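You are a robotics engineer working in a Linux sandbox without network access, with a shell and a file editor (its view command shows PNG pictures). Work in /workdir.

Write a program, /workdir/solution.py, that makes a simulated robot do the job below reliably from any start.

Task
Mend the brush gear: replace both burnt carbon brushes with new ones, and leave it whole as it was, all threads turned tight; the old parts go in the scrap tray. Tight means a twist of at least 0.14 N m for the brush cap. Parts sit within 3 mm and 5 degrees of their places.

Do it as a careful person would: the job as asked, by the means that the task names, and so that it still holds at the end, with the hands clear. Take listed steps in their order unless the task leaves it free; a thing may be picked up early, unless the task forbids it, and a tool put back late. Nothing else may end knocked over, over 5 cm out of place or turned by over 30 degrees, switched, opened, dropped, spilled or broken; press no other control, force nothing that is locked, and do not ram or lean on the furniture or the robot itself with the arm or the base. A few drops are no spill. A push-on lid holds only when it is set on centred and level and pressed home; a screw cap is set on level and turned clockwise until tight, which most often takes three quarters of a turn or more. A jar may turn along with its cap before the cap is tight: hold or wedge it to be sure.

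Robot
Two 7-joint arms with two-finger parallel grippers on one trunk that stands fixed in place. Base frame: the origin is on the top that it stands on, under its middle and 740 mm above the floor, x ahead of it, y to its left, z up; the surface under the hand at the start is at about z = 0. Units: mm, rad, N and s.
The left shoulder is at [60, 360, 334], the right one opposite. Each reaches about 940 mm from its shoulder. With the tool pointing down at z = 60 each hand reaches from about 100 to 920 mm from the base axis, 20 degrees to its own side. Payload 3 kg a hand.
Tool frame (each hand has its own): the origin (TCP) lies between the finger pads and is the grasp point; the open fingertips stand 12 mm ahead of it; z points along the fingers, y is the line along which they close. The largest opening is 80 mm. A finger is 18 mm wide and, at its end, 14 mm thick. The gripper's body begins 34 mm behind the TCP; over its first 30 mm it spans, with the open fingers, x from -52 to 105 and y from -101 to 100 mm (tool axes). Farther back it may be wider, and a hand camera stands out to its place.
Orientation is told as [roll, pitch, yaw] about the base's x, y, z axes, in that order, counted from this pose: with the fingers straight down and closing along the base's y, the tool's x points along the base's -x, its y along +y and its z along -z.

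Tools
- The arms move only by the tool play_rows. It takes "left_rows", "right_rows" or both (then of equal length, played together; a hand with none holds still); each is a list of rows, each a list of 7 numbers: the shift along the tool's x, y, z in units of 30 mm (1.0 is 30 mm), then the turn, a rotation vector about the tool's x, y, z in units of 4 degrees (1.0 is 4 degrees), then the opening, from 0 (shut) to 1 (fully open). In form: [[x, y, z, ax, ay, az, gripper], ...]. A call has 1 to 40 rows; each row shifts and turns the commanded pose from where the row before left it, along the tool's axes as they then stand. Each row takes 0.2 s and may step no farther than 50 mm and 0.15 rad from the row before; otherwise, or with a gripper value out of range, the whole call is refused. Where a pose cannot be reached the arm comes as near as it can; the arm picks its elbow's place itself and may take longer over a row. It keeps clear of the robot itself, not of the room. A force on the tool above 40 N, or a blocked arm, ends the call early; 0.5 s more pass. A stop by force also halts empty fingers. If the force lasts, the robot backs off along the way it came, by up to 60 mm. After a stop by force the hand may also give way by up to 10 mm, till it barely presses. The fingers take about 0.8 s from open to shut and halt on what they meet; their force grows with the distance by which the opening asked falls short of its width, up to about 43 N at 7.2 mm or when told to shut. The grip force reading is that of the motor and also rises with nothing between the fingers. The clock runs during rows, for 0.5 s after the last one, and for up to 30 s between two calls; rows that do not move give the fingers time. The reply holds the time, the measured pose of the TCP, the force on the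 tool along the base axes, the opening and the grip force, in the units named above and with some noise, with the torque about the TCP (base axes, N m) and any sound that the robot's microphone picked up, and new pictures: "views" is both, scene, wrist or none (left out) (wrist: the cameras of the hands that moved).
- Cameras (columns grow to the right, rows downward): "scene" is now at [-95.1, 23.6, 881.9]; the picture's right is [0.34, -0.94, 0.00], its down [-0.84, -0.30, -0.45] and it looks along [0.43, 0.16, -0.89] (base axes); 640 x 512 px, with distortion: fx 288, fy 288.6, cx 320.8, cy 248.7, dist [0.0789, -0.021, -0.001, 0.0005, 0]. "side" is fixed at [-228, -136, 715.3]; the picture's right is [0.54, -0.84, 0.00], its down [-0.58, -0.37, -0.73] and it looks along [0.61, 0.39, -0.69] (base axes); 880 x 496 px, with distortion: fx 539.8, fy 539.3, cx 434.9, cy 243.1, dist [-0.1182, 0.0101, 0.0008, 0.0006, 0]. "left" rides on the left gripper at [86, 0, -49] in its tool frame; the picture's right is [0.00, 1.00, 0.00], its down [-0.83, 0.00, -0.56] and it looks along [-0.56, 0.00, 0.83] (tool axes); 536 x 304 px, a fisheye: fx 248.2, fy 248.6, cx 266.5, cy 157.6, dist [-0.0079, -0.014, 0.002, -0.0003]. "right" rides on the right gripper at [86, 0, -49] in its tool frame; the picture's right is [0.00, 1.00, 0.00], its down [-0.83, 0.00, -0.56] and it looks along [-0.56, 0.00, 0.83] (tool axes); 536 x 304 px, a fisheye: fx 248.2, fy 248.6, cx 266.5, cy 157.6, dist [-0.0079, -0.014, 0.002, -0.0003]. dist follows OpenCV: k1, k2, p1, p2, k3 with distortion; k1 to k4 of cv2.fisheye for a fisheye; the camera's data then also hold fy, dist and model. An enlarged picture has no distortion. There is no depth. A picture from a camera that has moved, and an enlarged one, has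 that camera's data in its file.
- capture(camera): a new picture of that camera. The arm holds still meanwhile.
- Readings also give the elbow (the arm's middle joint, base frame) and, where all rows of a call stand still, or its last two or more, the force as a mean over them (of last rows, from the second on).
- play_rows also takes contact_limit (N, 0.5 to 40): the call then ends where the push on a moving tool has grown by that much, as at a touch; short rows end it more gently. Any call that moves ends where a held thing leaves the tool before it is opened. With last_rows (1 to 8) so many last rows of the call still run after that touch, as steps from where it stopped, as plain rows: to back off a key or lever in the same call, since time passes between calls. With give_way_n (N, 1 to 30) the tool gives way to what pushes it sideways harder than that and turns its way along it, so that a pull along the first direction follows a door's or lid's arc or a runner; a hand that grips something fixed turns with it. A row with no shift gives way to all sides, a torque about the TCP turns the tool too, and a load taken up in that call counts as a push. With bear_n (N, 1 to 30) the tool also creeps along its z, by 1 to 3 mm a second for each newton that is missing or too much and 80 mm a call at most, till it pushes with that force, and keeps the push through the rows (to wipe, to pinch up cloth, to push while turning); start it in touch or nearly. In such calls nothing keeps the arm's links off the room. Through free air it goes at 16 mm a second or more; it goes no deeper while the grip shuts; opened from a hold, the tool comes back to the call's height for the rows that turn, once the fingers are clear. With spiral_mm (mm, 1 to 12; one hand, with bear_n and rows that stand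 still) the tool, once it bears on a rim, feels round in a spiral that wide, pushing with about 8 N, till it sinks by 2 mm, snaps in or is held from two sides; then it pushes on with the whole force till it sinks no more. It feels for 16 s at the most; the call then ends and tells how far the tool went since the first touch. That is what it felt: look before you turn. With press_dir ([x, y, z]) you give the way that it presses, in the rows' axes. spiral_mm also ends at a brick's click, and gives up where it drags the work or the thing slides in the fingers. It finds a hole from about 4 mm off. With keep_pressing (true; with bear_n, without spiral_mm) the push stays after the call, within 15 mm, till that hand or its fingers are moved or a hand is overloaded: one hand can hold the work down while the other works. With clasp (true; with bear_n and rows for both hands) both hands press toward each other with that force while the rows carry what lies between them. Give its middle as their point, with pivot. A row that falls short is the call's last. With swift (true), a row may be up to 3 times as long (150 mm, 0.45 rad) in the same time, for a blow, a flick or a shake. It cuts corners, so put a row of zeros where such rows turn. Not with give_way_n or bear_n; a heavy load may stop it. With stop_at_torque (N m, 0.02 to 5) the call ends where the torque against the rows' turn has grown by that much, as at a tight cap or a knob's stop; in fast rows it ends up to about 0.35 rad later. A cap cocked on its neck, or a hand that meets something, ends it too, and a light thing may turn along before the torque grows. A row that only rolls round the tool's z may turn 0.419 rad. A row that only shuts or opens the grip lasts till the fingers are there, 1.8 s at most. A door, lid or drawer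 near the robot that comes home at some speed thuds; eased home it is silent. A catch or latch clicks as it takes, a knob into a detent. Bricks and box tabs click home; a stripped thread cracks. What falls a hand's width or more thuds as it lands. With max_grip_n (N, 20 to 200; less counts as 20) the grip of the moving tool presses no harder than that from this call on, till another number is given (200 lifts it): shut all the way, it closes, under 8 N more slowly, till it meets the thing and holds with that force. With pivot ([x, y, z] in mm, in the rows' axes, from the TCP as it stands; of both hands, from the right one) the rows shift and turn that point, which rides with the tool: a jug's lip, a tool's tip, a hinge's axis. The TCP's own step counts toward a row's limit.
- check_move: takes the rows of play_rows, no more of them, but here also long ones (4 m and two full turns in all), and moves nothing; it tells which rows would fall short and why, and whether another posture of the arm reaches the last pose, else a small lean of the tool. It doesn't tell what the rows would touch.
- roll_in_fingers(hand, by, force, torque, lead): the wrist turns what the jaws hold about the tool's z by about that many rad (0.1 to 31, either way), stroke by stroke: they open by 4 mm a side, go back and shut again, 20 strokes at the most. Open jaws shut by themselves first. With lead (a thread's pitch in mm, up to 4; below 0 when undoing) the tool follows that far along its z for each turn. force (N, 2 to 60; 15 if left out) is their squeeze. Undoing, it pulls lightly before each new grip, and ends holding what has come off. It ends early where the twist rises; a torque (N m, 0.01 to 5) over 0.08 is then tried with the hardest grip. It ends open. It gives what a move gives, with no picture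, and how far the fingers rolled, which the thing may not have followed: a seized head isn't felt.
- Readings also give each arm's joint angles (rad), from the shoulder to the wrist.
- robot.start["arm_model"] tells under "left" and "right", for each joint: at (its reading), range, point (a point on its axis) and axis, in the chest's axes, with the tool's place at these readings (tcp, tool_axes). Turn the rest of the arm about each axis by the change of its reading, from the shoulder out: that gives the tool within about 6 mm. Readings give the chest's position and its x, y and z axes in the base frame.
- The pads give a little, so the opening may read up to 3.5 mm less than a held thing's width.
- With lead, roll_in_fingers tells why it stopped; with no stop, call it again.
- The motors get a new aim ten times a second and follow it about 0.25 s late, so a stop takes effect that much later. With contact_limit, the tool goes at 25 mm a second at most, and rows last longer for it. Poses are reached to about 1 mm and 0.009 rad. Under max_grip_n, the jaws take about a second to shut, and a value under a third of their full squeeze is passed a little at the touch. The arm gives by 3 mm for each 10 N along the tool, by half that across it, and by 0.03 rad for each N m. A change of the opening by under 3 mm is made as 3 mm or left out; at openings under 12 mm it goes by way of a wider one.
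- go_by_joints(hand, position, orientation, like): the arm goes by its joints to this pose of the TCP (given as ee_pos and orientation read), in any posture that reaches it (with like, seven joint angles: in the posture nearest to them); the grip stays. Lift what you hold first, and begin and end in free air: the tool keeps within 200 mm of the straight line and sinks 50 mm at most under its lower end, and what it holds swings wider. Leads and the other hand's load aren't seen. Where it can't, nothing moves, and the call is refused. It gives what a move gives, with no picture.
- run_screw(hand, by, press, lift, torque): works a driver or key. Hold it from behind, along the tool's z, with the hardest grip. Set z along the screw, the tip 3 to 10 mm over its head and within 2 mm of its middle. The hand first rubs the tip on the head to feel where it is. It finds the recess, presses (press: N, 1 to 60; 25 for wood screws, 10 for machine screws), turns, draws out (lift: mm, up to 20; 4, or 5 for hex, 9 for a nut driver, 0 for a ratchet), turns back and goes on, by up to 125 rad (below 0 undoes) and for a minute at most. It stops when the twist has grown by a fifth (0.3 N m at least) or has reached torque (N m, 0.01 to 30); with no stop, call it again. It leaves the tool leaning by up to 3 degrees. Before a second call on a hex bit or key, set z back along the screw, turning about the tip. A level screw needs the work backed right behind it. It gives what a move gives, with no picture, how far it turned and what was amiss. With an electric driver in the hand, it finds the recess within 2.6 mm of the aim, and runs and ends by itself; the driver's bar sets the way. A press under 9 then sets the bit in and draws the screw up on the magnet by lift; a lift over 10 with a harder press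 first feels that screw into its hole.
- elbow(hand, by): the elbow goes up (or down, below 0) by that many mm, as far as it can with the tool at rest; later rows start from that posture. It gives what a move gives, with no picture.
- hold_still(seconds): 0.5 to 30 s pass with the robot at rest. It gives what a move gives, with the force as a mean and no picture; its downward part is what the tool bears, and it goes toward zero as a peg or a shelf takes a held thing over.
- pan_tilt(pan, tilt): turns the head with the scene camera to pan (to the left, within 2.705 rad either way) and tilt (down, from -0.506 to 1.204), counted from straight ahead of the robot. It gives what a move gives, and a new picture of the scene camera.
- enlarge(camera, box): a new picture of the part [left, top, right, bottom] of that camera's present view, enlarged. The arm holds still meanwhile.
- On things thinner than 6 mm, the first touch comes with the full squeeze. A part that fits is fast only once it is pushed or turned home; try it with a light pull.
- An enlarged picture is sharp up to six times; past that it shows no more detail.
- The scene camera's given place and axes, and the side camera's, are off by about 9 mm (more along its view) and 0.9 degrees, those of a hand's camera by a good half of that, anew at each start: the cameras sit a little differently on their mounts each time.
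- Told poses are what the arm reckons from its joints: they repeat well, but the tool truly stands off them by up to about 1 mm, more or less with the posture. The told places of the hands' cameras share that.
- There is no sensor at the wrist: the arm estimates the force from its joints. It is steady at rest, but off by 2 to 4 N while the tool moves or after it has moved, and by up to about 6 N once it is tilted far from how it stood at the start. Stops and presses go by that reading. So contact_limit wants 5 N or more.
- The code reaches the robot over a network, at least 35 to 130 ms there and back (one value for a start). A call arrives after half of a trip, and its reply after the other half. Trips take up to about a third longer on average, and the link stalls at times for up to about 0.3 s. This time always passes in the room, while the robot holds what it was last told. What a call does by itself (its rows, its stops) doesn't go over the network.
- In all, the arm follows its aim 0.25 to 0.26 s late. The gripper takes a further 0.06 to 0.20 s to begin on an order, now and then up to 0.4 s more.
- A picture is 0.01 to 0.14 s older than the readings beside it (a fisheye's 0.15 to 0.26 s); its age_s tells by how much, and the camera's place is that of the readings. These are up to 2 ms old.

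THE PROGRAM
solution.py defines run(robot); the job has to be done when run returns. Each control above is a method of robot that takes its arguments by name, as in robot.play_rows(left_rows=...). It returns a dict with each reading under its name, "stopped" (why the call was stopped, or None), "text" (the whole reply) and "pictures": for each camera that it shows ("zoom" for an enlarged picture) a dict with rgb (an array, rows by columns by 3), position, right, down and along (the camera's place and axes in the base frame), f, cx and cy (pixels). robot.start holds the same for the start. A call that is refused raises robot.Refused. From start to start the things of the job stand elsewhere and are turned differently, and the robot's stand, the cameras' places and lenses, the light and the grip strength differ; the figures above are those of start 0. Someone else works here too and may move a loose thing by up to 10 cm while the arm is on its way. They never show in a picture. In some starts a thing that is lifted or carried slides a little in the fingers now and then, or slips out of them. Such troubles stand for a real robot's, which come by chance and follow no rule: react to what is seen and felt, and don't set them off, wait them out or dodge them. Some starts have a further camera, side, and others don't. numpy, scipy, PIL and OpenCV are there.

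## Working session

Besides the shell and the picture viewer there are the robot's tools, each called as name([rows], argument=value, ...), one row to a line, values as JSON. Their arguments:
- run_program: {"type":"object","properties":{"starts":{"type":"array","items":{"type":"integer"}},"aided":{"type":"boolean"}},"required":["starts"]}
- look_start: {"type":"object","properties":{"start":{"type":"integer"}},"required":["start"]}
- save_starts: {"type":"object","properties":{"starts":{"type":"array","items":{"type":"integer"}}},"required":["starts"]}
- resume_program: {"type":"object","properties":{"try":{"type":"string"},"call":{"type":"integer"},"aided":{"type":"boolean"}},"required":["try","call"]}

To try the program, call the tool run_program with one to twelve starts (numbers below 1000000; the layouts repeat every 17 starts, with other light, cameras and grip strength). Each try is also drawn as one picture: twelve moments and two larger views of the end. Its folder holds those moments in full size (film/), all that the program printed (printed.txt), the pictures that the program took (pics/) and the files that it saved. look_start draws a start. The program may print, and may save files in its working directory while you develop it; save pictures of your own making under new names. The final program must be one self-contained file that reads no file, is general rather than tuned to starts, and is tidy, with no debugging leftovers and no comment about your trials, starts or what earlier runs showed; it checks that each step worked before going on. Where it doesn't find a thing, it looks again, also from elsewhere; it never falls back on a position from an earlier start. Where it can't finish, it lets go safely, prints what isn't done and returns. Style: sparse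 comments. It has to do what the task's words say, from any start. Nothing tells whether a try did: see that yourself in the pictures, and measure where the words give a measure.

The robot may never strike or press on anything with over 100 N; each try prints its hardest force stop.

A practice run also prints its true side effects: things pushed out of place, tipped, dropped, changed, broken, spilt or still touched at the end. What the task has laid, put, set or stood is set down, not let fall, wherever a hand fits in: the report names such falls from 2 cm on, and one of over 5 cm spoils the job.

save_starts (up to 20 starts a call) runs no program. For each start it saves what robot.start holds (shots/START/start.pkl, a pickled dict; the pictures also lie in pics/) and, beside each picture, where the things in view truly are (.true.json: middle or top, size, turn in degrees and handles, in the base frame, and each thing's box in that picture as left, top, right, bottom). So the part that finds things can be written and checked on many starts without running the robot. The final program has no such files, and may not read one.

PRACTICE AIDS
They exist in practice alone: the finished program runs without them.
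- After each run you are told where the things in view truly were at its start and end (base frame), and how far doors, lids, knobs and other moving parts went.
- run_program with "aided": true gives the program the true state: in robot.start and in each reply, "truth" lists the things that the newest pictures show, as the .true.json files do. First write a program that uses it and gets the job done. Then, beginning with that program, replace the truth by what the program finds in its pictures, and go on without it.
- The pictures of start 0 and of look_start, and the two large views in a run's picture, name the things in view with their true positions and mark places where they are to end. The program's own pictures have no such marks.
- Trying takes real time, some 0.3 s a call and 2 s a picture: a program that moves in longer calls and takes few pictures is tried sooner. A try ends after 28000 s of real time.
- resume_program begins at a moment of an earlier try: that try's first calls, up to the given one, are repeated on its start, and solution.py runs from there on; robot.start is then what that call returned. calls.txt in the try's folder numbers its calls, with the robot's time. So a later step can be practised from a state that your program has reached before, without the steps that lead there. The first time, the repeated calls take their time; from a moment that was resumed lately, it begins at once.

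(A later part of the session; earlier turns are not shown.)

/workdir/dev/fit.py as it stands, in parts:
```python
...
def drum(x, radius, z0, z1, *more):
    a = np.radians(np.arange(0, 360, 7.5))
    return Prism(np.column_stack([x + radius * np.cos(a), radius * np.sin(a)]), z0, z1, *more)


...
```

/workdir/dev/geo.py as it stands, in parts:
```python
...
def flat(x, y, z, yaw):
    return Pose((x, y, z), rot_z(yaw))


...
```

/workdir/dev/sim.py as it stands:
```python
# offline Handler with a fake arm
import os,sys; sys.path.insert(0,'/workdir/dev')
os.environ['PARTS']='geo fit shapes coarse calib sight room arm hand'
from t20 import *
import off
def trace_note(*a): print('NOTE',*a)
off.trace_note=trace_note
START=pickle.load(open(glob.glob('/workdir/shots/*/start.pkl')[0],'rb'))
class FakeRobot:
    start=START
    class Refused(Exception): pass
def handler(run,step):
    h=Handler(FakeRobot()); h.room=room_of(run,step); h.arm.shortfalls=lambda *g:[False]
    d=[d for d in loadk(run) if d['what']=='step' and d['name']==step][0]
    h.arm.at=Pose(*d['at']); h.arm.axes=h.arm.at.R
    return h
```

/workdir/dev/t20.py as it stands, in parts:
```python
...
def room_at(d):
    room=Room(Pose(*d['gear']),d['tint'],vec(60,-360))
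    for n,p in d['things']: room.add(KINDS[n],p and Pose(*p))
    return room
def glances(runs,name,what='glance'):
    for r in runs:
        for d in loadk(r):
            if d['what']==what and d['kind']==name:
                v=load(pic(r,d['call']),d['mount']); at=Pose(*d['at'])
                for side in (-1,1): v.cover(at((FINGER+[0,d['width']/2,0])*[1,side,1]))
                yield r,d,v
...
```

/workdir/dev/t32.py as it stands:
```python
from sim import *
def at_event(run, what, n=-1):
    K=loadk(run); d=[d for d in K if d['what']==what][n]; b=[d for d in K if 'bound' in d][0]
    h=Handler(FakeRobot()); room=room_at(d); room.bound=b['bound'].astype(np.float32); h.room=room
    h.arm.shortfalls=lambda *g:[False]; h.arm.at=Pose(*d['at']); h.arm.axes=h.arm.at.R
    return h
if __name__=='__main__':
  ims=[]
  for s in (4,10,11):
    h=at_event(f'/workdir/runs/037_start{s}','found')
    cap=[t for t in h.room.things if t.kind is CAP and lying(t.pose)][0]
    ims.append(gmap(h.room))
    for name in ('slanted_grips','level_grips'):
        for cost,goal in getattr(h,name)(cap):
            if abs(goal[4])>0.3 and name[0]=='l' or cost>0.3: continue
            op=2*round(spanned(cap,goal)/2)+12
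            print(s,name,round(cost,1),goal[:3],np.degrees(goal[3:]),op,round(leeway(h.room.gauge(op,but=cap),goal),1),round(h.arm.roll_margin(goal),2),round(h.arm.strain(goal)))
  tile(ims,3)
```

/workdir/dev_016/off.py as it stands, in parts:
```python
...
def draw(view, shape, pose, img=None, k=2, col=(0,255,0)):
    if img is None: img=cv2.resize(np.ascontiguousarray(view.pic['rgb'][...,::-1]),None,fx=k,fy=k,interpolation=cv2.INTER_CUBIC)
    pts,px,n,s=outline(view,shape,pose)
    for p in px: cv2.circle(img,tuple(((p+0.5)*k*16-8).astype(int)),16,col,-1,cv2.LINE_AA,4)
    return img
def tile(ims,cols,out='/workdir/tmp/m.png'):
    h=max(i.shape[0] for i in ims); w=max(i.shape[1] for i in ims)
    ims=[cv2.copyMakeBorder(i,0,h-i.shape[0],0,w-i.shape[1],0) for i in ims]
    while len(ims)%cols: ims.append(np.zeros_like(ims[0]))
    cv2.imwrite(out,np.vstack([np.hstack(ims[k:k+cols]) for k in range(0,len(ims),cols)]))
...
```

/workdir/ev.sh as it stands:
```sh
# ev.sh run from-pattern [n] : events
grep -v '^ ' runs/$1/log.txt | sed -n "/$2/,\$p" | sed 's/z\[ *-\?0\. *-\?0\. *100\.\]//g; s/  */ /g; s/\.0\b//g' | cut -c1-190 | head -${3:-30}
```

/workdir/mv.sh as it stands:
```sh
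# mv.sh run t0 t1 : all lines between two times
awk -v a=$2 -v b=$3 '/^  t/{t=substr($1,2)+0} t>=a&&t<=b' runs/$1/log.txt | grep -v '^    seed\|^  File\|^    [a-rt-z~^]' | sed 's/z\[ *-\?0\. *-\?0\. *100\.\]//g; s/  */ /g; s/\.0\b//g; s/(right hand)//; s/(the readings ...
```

run_program(starts=[59,54,60,61,62,63,64,65,66,67], aided=true)

```text
start 59: the program ran to its end; ended at 517 s after 337 calls; force stops 0; side effects: none; picture: runs/046_start59/film.png
truly, at the start (base frame, mm): new carbon brush middle [394.0, 89.0, 31.0], turned 41.0 degrees; new carbon brush middle [156.0, 149.0, 23.0], turned 9.0 degrees; brush guard middle [290.0, 64.0, 104.0], turned -135.0 degrees; scrap top [503.0, 215.0, 4.0], turned -91.0 degrees; leaflet middle [559.0, -50.0, 133.0], turned -136.0 degrees; yellow coil middle [523.0, 460.0, 12.0], turned -116.0 degrees; blue coil middle [590.0, 392.0, 12.0], turned -139.0 degrees; scrap tray middle [503.0, 215.0, 15.0], turned -91.0 degrees; hand nut middle [633.0, 315.0, 8.0], turned -135.0 degrees; red coil middle [654.0, 463.0, 12.0], turned -155.0 degrees; blue coil middle [590.0, 534.0, 12.0], turned -150.0 degrees; connection board middle [721.0, 368.0, 9.0], turned -135.0 degrees
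truly, at the end (base frame, mm): new carbon brush middle [315.0, 89.0, 81.0], turned 45.0 degrees; new carbon brush middle [265.0, 39.0, 81.0], turned 45.0 degrees; brush guard middle [290.0, 64.0, 104.0], turned -135.0 degrees; burnt carbon brush middle [506.0, 189.0, 27.0], turned -135.0 degrees; burnt carbon brush middle [506.0, 241.0, 27.0], turned -135.0 degrees; scrap top [503.0, 215.0, 4.0], turned -91.0 degrees; leaflet middle [559.0, -50.0, 133.0], turned -136.0 degrees; scrap tray middle [503.0, 215.0, 15.0], turned -91.0 degrees
end 517.1

start 54: the program ran to its end; ended at 563 s after 380 calls; force stops 4, the hardest at 40 N; side effects: none; picture: runs/046_start54/film.png
truly, at the start (base frame, mm): new carbon brush middle [94.0, 56.0, 23.0], turned -133.0 degrees; new carbon brush middle [189.0, 81.0, 23.0], turned 163.0 degrees; brush guard middle [219.0, -7.0, 104.0], turned -135.0 degrees; scrap top [369.0, 123.0, 4.0], turned 135.0 degrees; leaflet middle [510.0, -24.0, 133.0], turned -135.0 degrees; blue coil middle [520.0, 322.0, 12.0], turned -139.0 degrees; hand nut middle [562.0, 244.0, 8.0], turned -135.0 degrees; red coil middle [583.0, 392.0, 12.0], turned -155.0 degrees; connection board middle [651.0, 297.0, 9.0], turned -135.0 degrees; yellow coil middle [453.0, 389.0, 12.0], turned -116.0 degrees; blue coil middle [520.0, 463.0, 12.0], turned -150.0 degrees; scrap tray middle [369.0, 123.0, 15.0], turned 135.0 degrees; leaflet middle [918.0, 312.0, 133.0], turned -135.0 degrees
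truly, at the end (base frame, mm): new carbon brush middle [194.0, -32.0, 81.0], turned -135.0 degrees; new carbon brush middle [244.0, 18.0, 81.0], turned -135.0 degrees; brush guard middle [219.0, -7.0, 104.0], turned -135.0 degrees; burnt carbon brush middle [389.0, 103.0, 27.0], turned -135.0 degrees; burnt carbon brush middle [351.0, 142.0, 27.0], turned -135.0 degrees; scrap top [369.0, 123.0, 4.0], turned 135.0 degrees; scrap tray middle [369.0, 123.0, 15.0], turned 135.0 degrees; leaflet middle [510.0, -24.0, 133.0], turned -135.0 degrees
CLINGS
end 562.9

start 60: the program ran to its end; ended at 510 s after 348 calls; force stops 1, the hardest at 40 N; side effects: none; picture: runs/046_start60/film.png
truly, at the start (base frame, mm): new carbon brush middle [215.0, 138.0, 23.0], turned -101.0 degrees; new carbon brush middle [330.0, 239.0, 23.0], turned -20.0 degrees; brush guard middle [325.0, 99.0, 104.0], turned -135.0 degrees; scrap top [518.0, 227.0, 4.0], turned 132.0 degrees; leaflet middle [655.0, 48.0, 133.0], turned -129.0 degrees; yellow coil middle [559.0, 495.0, 12.0], turned -116.0 degrees; blue coil middle [626.0, 428.0, 12.0], turned -139.0 degrees; blue coil middle [626.0, 569.0, 12.0], turned -150.0 degrees; red coil middle [689.0, 499.0, 12.0], turned -155.0 degrees; hand nut middle [668.0, 350.0, 8.0], turned -135.0 degrees; scrap tray middle [518.0, 227.0, 15.0], turned 132.0 degrees; connection board middle [757.0, 403.0, 9.0], turned -135.0 degrees
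truly, at the end (base frame, mm): new carbon brush middle [300.0, 74.0, 81.0], turned -135.0 degrees; new carbon brush middle [350.0, 124.0, 81.0], turned 46.0 degrees; brush guard middle [325.0, 99.0, 104.0], turned -135.0 degrees; burnt carbon brush middle [539.0, 206.0, 27.0], turned -135.0 degrees; burnt carbon brush middle [505.0, 245.0, 27.0], turned -135.0 degrees; scrap top [519.0, 228.0, 4.0], turned 132.0 degrees; scrap tray middle [519.0, 228.0, 15.0], turned 132.0 degrees; leaflet middle [655.0, 48.0, 133.0], turned -129.0 degrees
end 509.8

start 61: the program ran to its end; ended at 484 s after 336 calls; force stops 0; side effects: none; picture: runs/046_start61/film.png
truly, at the start (base frame, mm): new carbon brush middle [215.0, 248.0, 23.0], turned 82.0 degrees; new carbon brush middle [275.0, 221.0, 23.0], turned -135.0 degrees; brush guard middle [290.0, 64.0, 104.0], turned -135.0 degrees; scrap top [459.0, 222.0, 4.0], turned -135.0 degrees; leaflet middle [531.0, 22.0, 133.0], turned -136.0 degrees; yellow coil middle [523.0, 460.0, 12.0], turned -116.0 degrees; blue coil middle [590.0, 392.0, 12.0], turned -139.0 degrees; blue coil middle [590.0, 534.0, 12.0], turned -150.0 degrees; scrap tray middle [459.0, 222.0, 15.0], turned -135.0 degrees; red coil middle [654.0, 463.0, 12.0], turned -155.0 degrees; hand nut middle [633.0, 315.0, 8.0], turned -135.0 degrees
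truly, at the end (base frame, mm): new carbon brush middle [265.0, 39.0, 81.0], turned 45.0 degrees; new carbon brush middle [314.0, 88.0, 81.0], turned -135.0 degrees; brush guard middle [290.0, 64.0, 104.0], turned -135.0 degrees; burnt carbon brush middle [442.0, 203.0, 27.0], turned -135.0 degrees; burnt carbon brush middle [480.0, 239.0, 27.0], turned -135.0 degrees; scrap top [459.0, 222.0, 4.0], turned -135.0 degrees; leaflet middle [531.0, 22.0, 133.0], turned -136.0 degrees; scrap tray middle [459.0, 222.0, 15.0], turned -135.0 degrees
end 483.8

start 62: the program ran to its end; ended at 571 s after 383 calls; force stops 0; side effects: none; picture: runs/046_start62/film.png
truly, at the start (base frame, mm): new carbon brush middle [232.0, 167.0, 23.0], turned 140.0 degrees; new carbon brush middle [460.0, 364.0, 23.0], turned -171.0 degrees; brush guard middle [290.0, 64.0, 104.0], turned -135.0 degrees; scrap top [492.0, 188.0, 4.0], turned -117.0 degrees; leaflet middle [561.0, -50.0, 133.0], turned -142.0 degrees; yellow coil middle [523.0, 460.0, 12.0], turned -116.0 degrees; blue coil middle [590.0, 392.0, 12.0], turned -139.0 degrees; blue coil middle [590.0, 534.0, 12.0], turned -150.0 degrees; red coil middle [654.0, 463.0, 12.0], turned -155.0 degrees; scrap tray middle [492.0, 188.0, 15.0], turned -117.0 degrees; hand nut middle [633.0, 315.0, 8.0], turned -135.0 degrees; connection board middle [721.0, 368.0, 9.0], turned -135.0 degrees
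truly, at the end (base frame, mm): new carbon brush middle [265.0, 39.0, 81.0], turned -134.0 degrees; new carbon brush middle [315.0, 88.0, 81.0], turned -135.0 degrees; brush guard middle [290.0, 64.0, 104.0], turned -135.0 degrees; burnt carbon brush middle [483.0, 164.0, 27.0], turned -135.0 degrees; burnt carbon brush middle [507.0, 213.0, 27.0], turned -135.0 degrees; scrap top [492.0, 188.0, 4.0], turned -117.0 degrees; leaflet middle [561.0, -50.0, 133.0], turned -142.0 degrees; scrap tray middle [492.0, 188.0, 15.0], turned -117.0 degrees
slid guard 509.1
MISS guard
slid guard 532.5
MISS guard
end 570.9

start 63: the program ran to its end; ended at 799 s after 577 calls; force stops 1, the hardest at 40 N; side effects: none; picture: runs/046_start63/film.png
truly, at the start (base frame, mm): new carbon brush middle [296.0, 248.0, 23.0], turned 165.0 degrees; new carbon brush middle [406.0, 158.0, 6.0], turned 85.0 degrees; brush guard middle [290.0, 64.0, 104.0], turned -135.0 degrees; scrap top [484.0, 214.0, 4.0], turned -146.0 degrees; leaflet middle [561.0, -9.0, 133.0], turned -127.0 degrees; yellow coil middle [523.0, 460.0, 12.0], turned -116.0 degrees; blue coil middle [590.0, 392.0, 12.0], turned -139.0 degrees; blue coil middle [590.0, 534.0, 12.0], turned -150.0 degrees; scrap tray middle [484.0, 214.0, 15.0], turned -146.0 degrees; hand nut middle [633.0, 315.0, 8.0], turned -135.0 degrees; red coil middle [654.0, 463.0, 12.0], turned -155.0 degrees
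truly, at the end (base frame, mm): new carbon brush middle [179.0, 167.0, 6.0], turned 61.0 degrees; new carbon brush middle [314.0, 88.0, 81.0], turned -135.0 degrees; brush cap middle [304.0, -104.0, 14.0], turned 105.0 degrees; brush cap middle [300.0, 336.0, 14.0], turned -139.0 degrees; brush guard middle [321.0, -194.0, 30.0], turned 165.0 degrees; burnt carbon brush middle [464.0, 200.0, 27.0], turned -135.0 degrees; burnt carbon brush middle [507.0, 229.0, 27.0], turned -135.0 degrees; scrap top [484.0, 214.0, 4.0], turned -146.0 degrees; scrap tray middle [484.0, 214.0, 15.0], turned -146.0 degrees; leaflet middle [561.0, -9.0, 133.0], turned -127.0 degrees
LOST a part has slipped from the fingers
lost new brush [295.9 244.7 135.8] yaw-14.3 z[  0.  -1. 100.] 380.7
found new brush [287.8 292.4   6. ] yaw33.5 z[83. 55.  0.] 398.0
LOST the fingers have missed a part
lost new brush [196.8 183.5   6. ] yaw62.3 z[46. 89.  0.] 574.8
found new brush [199.2 184.    6. ] yaw61.8 z[47. 88.  0.] 592.4
Stopped: a new brush cannot be taken squarely. Not done: fitting new brush 2, screwing on cap 1, screwing on cap 2, putting the guard back, taking the hand away.

start 64: the program ran to its end; ended at 489 s after 349 calls; force stops 2, the hardest at 40 N; side effects: none; picture: runs/046_start64/film.png
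truly, at the start (base frame, mm): new carbon brush middle [327.0, 311.0, 23.0], turned 62.0 degrees; new carbon brush middle [430.0, 430.0, 23.0], turned 156.0 degrees; brush guard middle [290.0, 64.0, 104.0], turned -135.0 degrees; scrap top [462.0, 209.0, 4.0], turned -146.0 degrees; leaflet middle [558.0, -40.0, 133.0], turned -144.0 degrees; scrap tray middle [462.0, 209.0, 15.0], turned -146.0 degrees; yellow coil middle [523.0, 460.0, 12.0], turned -116.0 degrees; blue coil middle [590.0, 534.0, 12.0], turned -150.0 degrees
truly, at the end (base frame, mm): new carbon brush middle [315.0, 88.0, 81.0], turned 45.0 degrees; new carbon brush middle [265.0, 39.0, 81.0], turned -135.0 degrees; brush guard middle [290.0, 64.0, 104.0], turned -135.0 degrees; burnt carbon brush middle [444.0, 195.0, 27.0], turned -135.0 degrees; burnt carbon brush middle [486.0, 223.0, 27.0], turned -135.0 degrees; scrap top [462.0, 209.0, 4.0], turned -146.0 degrees; leaflet middle [558.0, -40.0, 133.0], turned -144.0 degrees; scrap tray middle [462.0, 209.0, 15.0], turned -146.0 degrees
end 488.6

start 65: the program ran to its end; ended at 660 s after 451 calls; force stops 1, the hardest at 40 N; side effects: none; picture: runs/046_start65/film.png
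truly, at the start (base frame, mm): new carbon brush middle [399.0, 200.0, 6.0], turned -172.0 degrees; new carbon brush middle [164.0, 131.0, 23.0], turned 95.0 degrees; brush guard middle [290.0, 64.0, 104.0], turned -135.0 degrees; scrap top [495.0, 240.0, 4.0], turned -128.0 degrees; yellow coil middle [523.0, 460.0, 12.0], turned -116.0 degrees; leaflet middle [612.0, 7.0, 133.0], turned -143.0 degrees; blue coil middle [590.0, 534.0, 12.0], turned -150.0 degrees; blue coil middle [590.0, 392.0, 12.0], turned -139.0 degrees; red coil middle [654.0, 463.0, 12.0], turned -155.0 degrees; scrap tray middle [495.0, 240.0, 15.0], turned -128.0 degrees; hand nut middle [633.0, 315.0, 8.0], turned -135.0 degrees; connection board middle [721.0, 368.0, 9.0], turned -135.0 degrees
truly, at the end (base frame, mm): new carbon brush middle [180.0, 182.0, 6.0], turned -127.0 degrees; new carbon brush middle [164.0, 131.0, 23.0], turned 95.0 degrees; brush cap middle [303.0, 327.0, 14.0], turned 135.0 degrees; brush cap middle [303.0, -103.0, 14.0], turned 42.0 degrees; brush guard middle [358.0, -158.0, 30.0], turned -135.0 degrees; burnt carbon brush middle [480.0, 220.0, 27.0], turned -135.0 degrees; burnt carbon brush middle [513.0, 261.0, 27.0], turned -105.0 degrees; scrap top [495.0, 240.0, 4.0], turned -128.0 degrees; scrap tray middle [495.0, 240.0, 15.0], turned -128.0 degrees
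Stopped: a new brush cannot be taken squarely. Not done: fitting new brush 1, fitting new brush 2, screwing on cap 1, screwing on cap 2, putting the guard back, taking the hand away.

start 66: the program ran to its end; ended at 598 s after 397 calls; force stops 1, the hardest at 40 N; side effects: none; picture: runs/046_start66/film.png
truly, at the start (base frame, mm): new carbon brush middle [382.0, -24.0, 23.0], turned -84.0 degrees; new carbon brush middle [241.0, 256.0, 23.0], turned 0.0 degrees; brush guard middle [290.0, 64.0, 104.0], turned -135.0 degrees; scrap top [490.0, 194.0, 4.0], turned -147.0 degrees; leaflet middle [556.0, -63.0, 133.0], turned -142.0 degrees; yellow coil middle [523.0, 460.0, 12.0], turned -116.0 degrees; scrap tray middle [490.0, 194.0, 15.0], turned -147.0 degrees; blue coil middle [590.0, 392.0, 12.0], turned -139.0 degrees; hand nut middle [633.0, 315.0, 8.0], turned -135.0 degrees; blue coil middle [590.0, 534.0, 12.0], turned -150.0 degrees; red coil middle [654.0, 463.0, 12.0], turned -155.0 degrees
truly, at the end (base frame, mm): new carbon brush middle [315.0, 88.0, 81.0], turned 45.0 degrees; new carbon brush middle [265.0, 39.0, 81.0], turned 45.0 degrees; brush guard middle [290.0, 64.0, 104.0], turned -135.0 degrees; burnt carbon brush middle [470.0, 182.0, 27.0], turned -135.0 degrees; burnt carbon brush middle [514.0, 209.0, 27.0], turned -135.0 degrees; scrap top [490.0, 194.0, 4.0], turned -147.0 degrees; leaflet middle [556.0, -63.0, 133.0], turned -142.0 degrees; scrap tray middle [490.0, 194.0, 15.0], turned -147.0 degrees
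slid new brush 336.6
MISS new brush
end 598.1

start 67: the program ran to its end; ended at 507 s after 337 calls; force stops 0; side effects: none; picture: runs/046_start67/film.png
truly, at the start (base frame, mm): new carbon brush middle [154.0, 131.0, 23.0], turned -133.0 degrees; new carbon brush middle [326.0, -24.0, 23.0], turned 0.0 degrees; brush guard middle [290.0, 64.0, 104.0], turned -135.0 degrees; scrap top [487.0, 162.0, 4.0], turned -129.0 degrees; leaflet middle [539.0, -44.0, 133.0], turned -135.0 degrees; blue coil middle [590.0, 392.0, 12.0], turned -139.0 degrees; scrap tray middle [487.0, 162.0, 15.0], turned -129.0 degrees; hand nut middle [633.0, 315.0, 8.0], turned -135.0 degrees; yellow coil middle [523.0, 460.0, 12.0], turned -116.0 degrees; red coil middle [654.0, 463.0, 12.0], turned -155.0 degrees; connection board middle [721.0, 368.0, 9.0], turned -135.0 degrees; blue coil middle [590.0, 534.0, 12.0], turned -150.0 degrees
truly, at the end (base frame, mm): new carbon brush middle [265.0, 39.0, 81.0], turned -134.0 degrees; new carbon brush middle [315.0, 89.0, 81.0], turned 45.0 degrees; brush guard middle [290.0, 64.0, 104.0], turned -135.0 degrees; burnt carbon brush middle [473.0, 142.0, 27.0], turned -135.0 degrees; burnt carbon brush middle [505.0, 182.0, 27.0], turned -135.0 degrees; scrap top [487.0, 162.0, 4.0], turned -129.0 degrees; leaflet middle [539.0, -44.0, 133.0], turned -135.0 degrees; scrap tray middle [487.0, 162.0, 15.0], turned -129.0 degrees
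end 507.1
```

```bash
cd /workdir; for s in 54 60 63 64 65 66; do echo $s; grep -h 'passed its limit\|leant' runs/046_start$s/log.txt | sed 's/  */ /g; s/(right hand)//; s/(the readings.*//; s/stopped in//; s/the force on the tool passed its//' | cut -c1-190; done; bash ev.sh 046_start65 'standing' 22 | cut -c1-150
```

```text
54
 t133.9 n6 p[243.6 17.7 106.9] y244.4 p0.2 w37.2 f[ 0.9 -0.6 0.2] tz-0.08 e[ 114. -260. 640.] j0.1 {'contact_limit': 12}  row 4 :  limit at 40 N 
 t142.5 n12 p[244. 16.9 104.7] y28.2 p0.4 w37.2 f[ 0.2 -0.8 0. ] tz-0.1 e[ 105. -254. 639.] j-0.1  row 4 :  limit at 40 N 
 t188.3 n2 p[192.7 -32.1 102.3] y-22.2 p-0.0 w37.2 f[-1.4 -0.9 1.2] tz0.0 e[ 85. -290. 652.] j0.3 {'max_grip_n': 200}  row 1 :  limit at 40 N 
 t348.3 n2 p[194.1 -31.5 101.6] y135.4 p-0.1 w11.8 f[-1.2 -2.7 5.1] tz0.12 e[ 103. -295. 651.] j2.0 {'bear_n': 10, 'spiral_mm': 3, 'press_dir': [-0.0026904401187451982, -5.890829417130936e-1
60
 t424.3 n12 p[300.1 75. 108.4] y240.9 p-0.1 w37.0 f[ 2.2 -0.5 1.8] tz0.04 e[ 165. -236. 617.] j0.4 {'contact_limit': 5}  row 12 :  limit at 40 N 
63
 t571.6 n2 p[197.1 182.4 12.4] y62.2 p-0.1 w30.1 f[ 0.2 0.9 -0.7] tz0.07 e[ 148. -125. 543.] j0.1 {'max_grip_n': 200}  row 1 :  limit at 40 N 
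64
 t328.4 n12 p[315.3 89.6 108.3] y240.0 p0.6 w37.4 f[-0.8 -1.8 0.1] tz0.12 e[ 181. -233. 609.] j0.4 {'contact_limit': 5}  row 12 :  limit at 40 N 
 t405.3 n13 p[265.7 38.8 107.6] y243.0 p0.0 w37.2 f[-2. 0.1 1.2] tz0.13 e[ 143. -256. 632.] j0.4 {'contact_limit': 5}  row 13 :  limit at 40 N 
65
 t293.3 n12 p[265.2 40. 106.7] y243.1 p-0.3 w37.2 f[0.4 0.1 0.3] tz0.03 e[ 140. -252. 632.] j0.4  row 12 :  limit at 40 N 
66
 t359.6 n6 p[358.2 -13.3 45.2] y-13.6 p-0.0 w35.9 f[ 0.3 1.7 -1.5] tz-0.04 e[ 133. -177. 595.] j-0.4 {'contact_limit': 12}  row 6 :  limit at 40 N 
STEP standing the new brushes up 49.4 call 45
NOTE grips 0
NOTE grips 16
GLANCE 49 new brush [396.9 201.1 6. ] yaw81.8 z[14. 99. 0.] -> [397.2 200.9 6. ] yaw82.6 z[13. 99. 0.] 0.66 TRUE [399, 200, 6] yaw-172 tilt90
NOTE grips 1
NOTE grips 452
GLANCE 70 new brush [178. 184. 6.] yaw177.1 z[61. 79. 0.] -> [177.9 182.8 6. ] yaw52.6 z[61. 79. 0.] 0.62 TRUE [180, 183, 6] yaw-128 tilt90
NOTE grips 1
NOTE grips 453
GLANCE 86 new brush [178. 184. 6.] yaw142.3 z[61. 79. 0.] -> [178.1 185.1 6. ] yaw52.8 z[60. 80. 0.] 0.64 TRUE [180, 185, 6] yaw-128 tilt90
STEP taking off the guard 133.1 call 97
SITS 101 guard [-0. 0.5 -0. ] 0.98 0.77 [288.7 64.8 93.4] TRUE [290, 64, 104] yaw-135 tilt0
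STEP unscrewing cap 1 155.3 call 113
SITS 119 brush cap [-0.2 0.9 -0.1] 0.70 0.55 [313.1 90.1 93.9] TRUE [315, 88, 94] yaw-135 tilt0
STEP unscrewing cap 2 234.6 call 159
SITS 168 brush cap [-0.3 1. -0.1] 0.76 0.52 [263.7 40.5 93.9] TRUE [265, 39, 94] yaw-135 tilt0
STEP scrapping burnt brush 1 312.6 call 203
SITS 207 burnt brush [ 0.8 -0.7 -0. ] 0.75 0.56 [314.1 88.5 81. ] TRUE [315, 88, 81] yaw-135 tilt0
GLANCE 216 scrap tray [492.9 241.3 0. ] yaw52 -> [495.2 239.9 0. ] yaw51.3 0.71 TRUE [495, 240, 15] yaw-128 tilt0
GLANCE 224 burnt brush [479. 219.6 27. ] yaw45.2 -> [479. 219.7 27. ] yaw46.1 0.60 TRUE [480, 219, 27] yaw-135 tilt0
STEP scrapping burnt brush 2 337.4 call 224
SITS 229 burnt brush [ 0.7 -0.2 0. ] 0.63 0.48 [264.7 39.3 81. ] TRUE [265, 39, 81] yaw-135 tilt0
```

```bash
cd /workdir; awk '/NOTE grips 1$/{f++} f==1' runs/046_start65/log.txt | head -9 | sed 's/  */ /g' | cut -c1-260; bash mv.sh 046_start54 128 143 230 | grep -v SITS;  bash mv.sh 046_start66 355 362 230
```

```text
NOTE grips 1
 short [([191.0, 201.0, 16.0], 53, 48)] row 1, 2, 3 (row 1: the arm would meet the robot's body; short by 57.0 mm and 0.559 rad; no clear posture reaches the last pose fr
 short [([191.0, 201.0, 16.0], 53, 48)] row 5, 6, 7 (row 5: the arm would meet the robot's body; short by 3.0 mm and 0.0 rad; no clear posture reaches the last pose from 
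NOTE grips 452
 t93.3 n4 p[178. 183.9 60.6] y52.6 p0.0 w44.0 f[0.2 2. 1.3] tz0.02 e[ 97. -141. 573.] j-0.1 
 t94.5 n3 p[178. 183.9 60.7] y52.6 p0.0 w44.0 f[0.2 2. 1.5] tz0.01 e[ 97. -141. 573.] j-0.1 
GLANCE 70 new brush [178. 184. 6.] yaw177.1 z[61. 79. 0.] -> [177.9 182.8 6. ] yaw52.6 z[61. 79. 0.] 0.62 TRUE [180.0, 183.0, 6.0] yaw-128.0 tilt90
 t96.8 n1 p[178.2 183.5 43.1] y52.6 p-0.0 w44.0 f[ 1.4 -0.1 1.9] tz0.17 e[ 99. -131. 564.] j-0.1 
 t98.8 n7 p[178.1 182.8 12.7] y52.6 p-0.0 w44.0 f[-0.8 0.7 1.1] tz0.04 e[ 103. -115. 546.] j-0.0 {'contact_limit': 12}
 t128.4 n12 p[242.4 17.8 104.2] y-25.8 p-0 w46.4 f[-0.4 0.5 0.3] e[ 97. -249. 639.] j-0.4 
 t129.6 n2 p[242.4 17.6 103.5] y-25.8 p-0 w37.2 f[-0.2 0.2 0.7] e[ 97. -249. 639.] j-0.4 {'max_grip_n': 200}
 t132.6 n12 p[243.7 18. 105.3] y244.2 p0 w37.2 f[4.2 1. 0. ] e[ 115. -259. 640.] j0.1 
 t133.9 n6 p[243.6 17.7 106.9] y244.4 p0.2 w37.2 f[ 0.9 -0.6 0.2] e[ 114. -260. 640.] j0.1 {'cl': 12} stopped in row 4 : the force on the tool passed its limit at 40 N 
 t134.8 n1 p[243.8 18. 105.9] y244.2 p-0 w37.2 f[ 1.9 -2.6 0.7] e[ 115. -259. 640.] j0.1 
 t136.3 n1 p[243.8 17.9 105.8] y244.2 p-0 w46.4 f[ 0.6 -1. 0.7] e[ 115. -259. 640.] j0.1 
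 t139.4 n12 p[244.1 18.3 105.4] y-25.8 p-0 w46.4 f[-1.9 -0.3 0.4] e[ 101. -252. 639.] j-0.3 
 t141.1 n2 p[243.6 17. 104.6] y-25.8 p-0 w37.6 f[-3.3 -3.9 0.5] e[ 101. -252. 639.] j-0.3 {'max_grip_n': 200}
 t142.5 n12 p[244. 16.9 104.7] y28.2 p0.4 w37.2 f[ 0.2 -0.8 0. ] e[ 105. -254. 639.] j-0.1 stopped in row 4 : the force on the tool passed its limit at 40 N 
 t357.4 n1 p[358.2 -12.4 73.8] y-13.8 p0 w35.9 f[ 0. 1. -0.6] e[ 121. -197. 611.] j-0.5 
 t359.6 n6 p[358.2 -13.3 45.2] y-13.6 p-0 w35.9 f[ 0.3 1.7 -1.5] e[ 133. -177. 595.] j-0.4 {'cl': 12} stopped in row 6 : the force on the tool passed its limit at 40 N 
 t360.9 n2 p[358.3 -13.3 45.3] y-13.6 p-0 w11.7 f[ 0. 1.8 -1.1] e[ 133. -177. 595.] j-0.4 {'max_grip_n': 200}
```

```bash
cd /workdir; grep -c 'passed its limit' runs/*/log.txt | grep -v ':0' | sed 's/runs.//; s/.log.txt//' | tr '\n' ' '; echo; ls runs/*/log.txt | wc -l; grep -h 'passed its limit' runs/046_start66/log.txt | cut -c100-; grep -h 'passed its limit' runs/0[0-3]*/log.txt runs/04[01]*/log.txt | sed 's/  */ /g; s/(right hand)//; s/(the readings.*//; s/stopped in//; s/the force on the tool passed its//; s/e\[[^]]*\]//' | cut -c1-150 | tail -20
```

```text
018_start1:2 018_start3:3 019_start16:1 019_start22:2 022_start12:1 022_start14:1 035_start2:1 035_start8:2 036_start12:1 036_start29:1 037_start0:1 037_start11:3 037_start31:5 037_start4:4 037_start46:1 038_start3:1 039_start11:1 040_start11:1 040_start13:1 040_start16:1 040_start3:1 041_start3:1 042_start54:1 042_start55:1 046_start54:4 046_start60:1 046_start63:1 046_start64:2 046_start65:1 046_start66:1 
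109
j-0.4 {'contact_limit': 12} stopped in row 6 (right hand): the force on the tool passed its limit at 40 N (the readings are from after the stop)
 t163.9 n12 p[311.6 88.7 107.1] y3.1 p0.3 w37.2 f[-0.6 0.8 1. ] tz0.03   row 3 :  limit at 40 N 
 t187.9 n12 p[311.8 86.8 109.7] y38.5 p0.2 w37.2 f[ 1.1 -0.6 0.7] tz-0.06   row 8 :  limit at 40 N 
 t330.5 n2 p[314.4 88.3 102.2] y135.3 p-12.2 w11.8 f[1.7 0.9 1. ] tz0.3  {'bear_n': 10, 'spiral_mm': 3, 'press_dir': [0.21135531924092843, 5.197349812
 t293.0 n12 p[314.5 86.9 107.1] y40.4 p0.0 w37.1 f[-1.3 0. 1.7] tz-0.11   row 5 :  limit at 40 N 
 t300.5 n12 p[317.3 87. 107.8] y-30.8 p-0.3 w37.1 f[-1.8 -1.1 0.6] tz-0.12   row 5 :  limit at 40 N 
 t305.8 n12 p[316.1 87.3 107.5] y-57.7 p-0.2 w37.1 f[-1.7 -2.1 0.2] tz-0.17   row 4 :  limit at 40 N 
 t310.5 n12 p[315.9 87.2 107.5] y-61.1 p-0.0 w37.1 f[-2.1 -0.8 0.7] tz0.06   row 4 :  limit at 40 N 
 t607.1 n12 p[265.8 37.6 105.7] y243.0 p-0.0 w37.1 f[-1. -1.4 -0.5] tz0.05  {'contact_limit': 5}  row 12 :  limit at 40 N 
 t214.1 n12 p[298.1 73.6 105.6] y20.1 p-0.1 w37.3 f[-0.4 -0.1 0.2] tz-0.19   row 4 :  limit at 40 N 
 t220.9 n12 p[300. 74.2 105.7] y-5.8 p0.2 w37.5 f[-0.1 -0.4 -0.5] tz-0.03   row 6 :  limit at 40 N 
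 t226.7 n12 p[299.5 73.9 106.2] y25.5 p0.3 w37.5 f[-1.2 -0.1 -1. ] tz-0.08   row 7 :  limit at 40 N 
 t232.6 n12 p[300.1 74.2 106.9] y-0.3 p0.4 w37.5 f[-2.2 -0.2 0.7] tz-0.22   row 6 :  limit at 40 N 
 t281.6 n16 p[ 409.9 -131. 180.8] y33.3 p0.3 w80.2 f[-0.1 0. 0.3] tz0.15   row 16 :  limit at 40 N 
 t323.2 n12 p[194.9 -31.9 104.4] y-3.3 p-0.3 w37.0 f[-1.1 -1.6 4.8] tz0.01  {'bear_n': 5, 'stop_at_torque': 0.3}  row 12 :  limit at 47 N 
 t176.0 n6 p[264.8 40.2 107.7] y243.5 p0.1 w37.5 f[0.7 0.2 0.4] tz0.1  {'contact_limit': 12}  row 4 :  limit at 40 N 
 t419.3 n2 p[346.4 366.8 13. ] y-6.6 p-0.1 w37.2 f[-1.4 -0.8 1.5] tz0.39  {'max_grip_n': 200}  row 1 :  limit at 40 N 
 t289.1 n2 p[266.4 37.9 102.9] y135.3 p-25.5 w11.8 f[-1. 1.1 -0.1] tz0.13  {'bear_n': 10, 'spiral_mm': 3, 'press_dir': [0.42406662391780525, -3.459850
 t908.8 n12 p[263.7 38.6 105.7] y2.8 p-0.0 w36.9 f[ 1.6 3.2 -5.8] tz0.04  {'bear_n': 5, 'stop_at_torque': 0.3}  row 12 :  limit at 40 N 
 t288.6 n2 p[194. -31.6 100.5] y45.1 p-0.2 w19.4 f[-3.9 -8.5 20.2] tz-0.03  {'bear_n': 10, 'spiral_mm': 3, 'press_dir': [0.0020001307774789464, 3.0379
 t528.0 n13 p[195. -30.8 106. ] y248.3 p0.0 w37.4 f[ 0.5 -0.5 -0.1] tz0.03  {'contact_limit': 5} hardest press of base, trunk or arm so far: 41 N  row
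```

```bash
cd /workdir/dev; cat > t46.py <<'E'
from t32 import *
ims=[]
for r,d,v in glances(['/workdir/runs/041_start16'],'new brush'):
    if d['call'] not in (188,191,194): continue
    room=room_at(d)
    ims.append(cv2.resize(draw(v,[drum(0,7,74,79,"top foot crease")],room.gear*flat(53,-44,0,0),draw(v,[drum(0,7,74,79,"top foot crease")],room.gear*flat(-53,-44,0,0))),(520,520)))
tile(ims,3)
E
python t46.py
```

```text
(no output)
```

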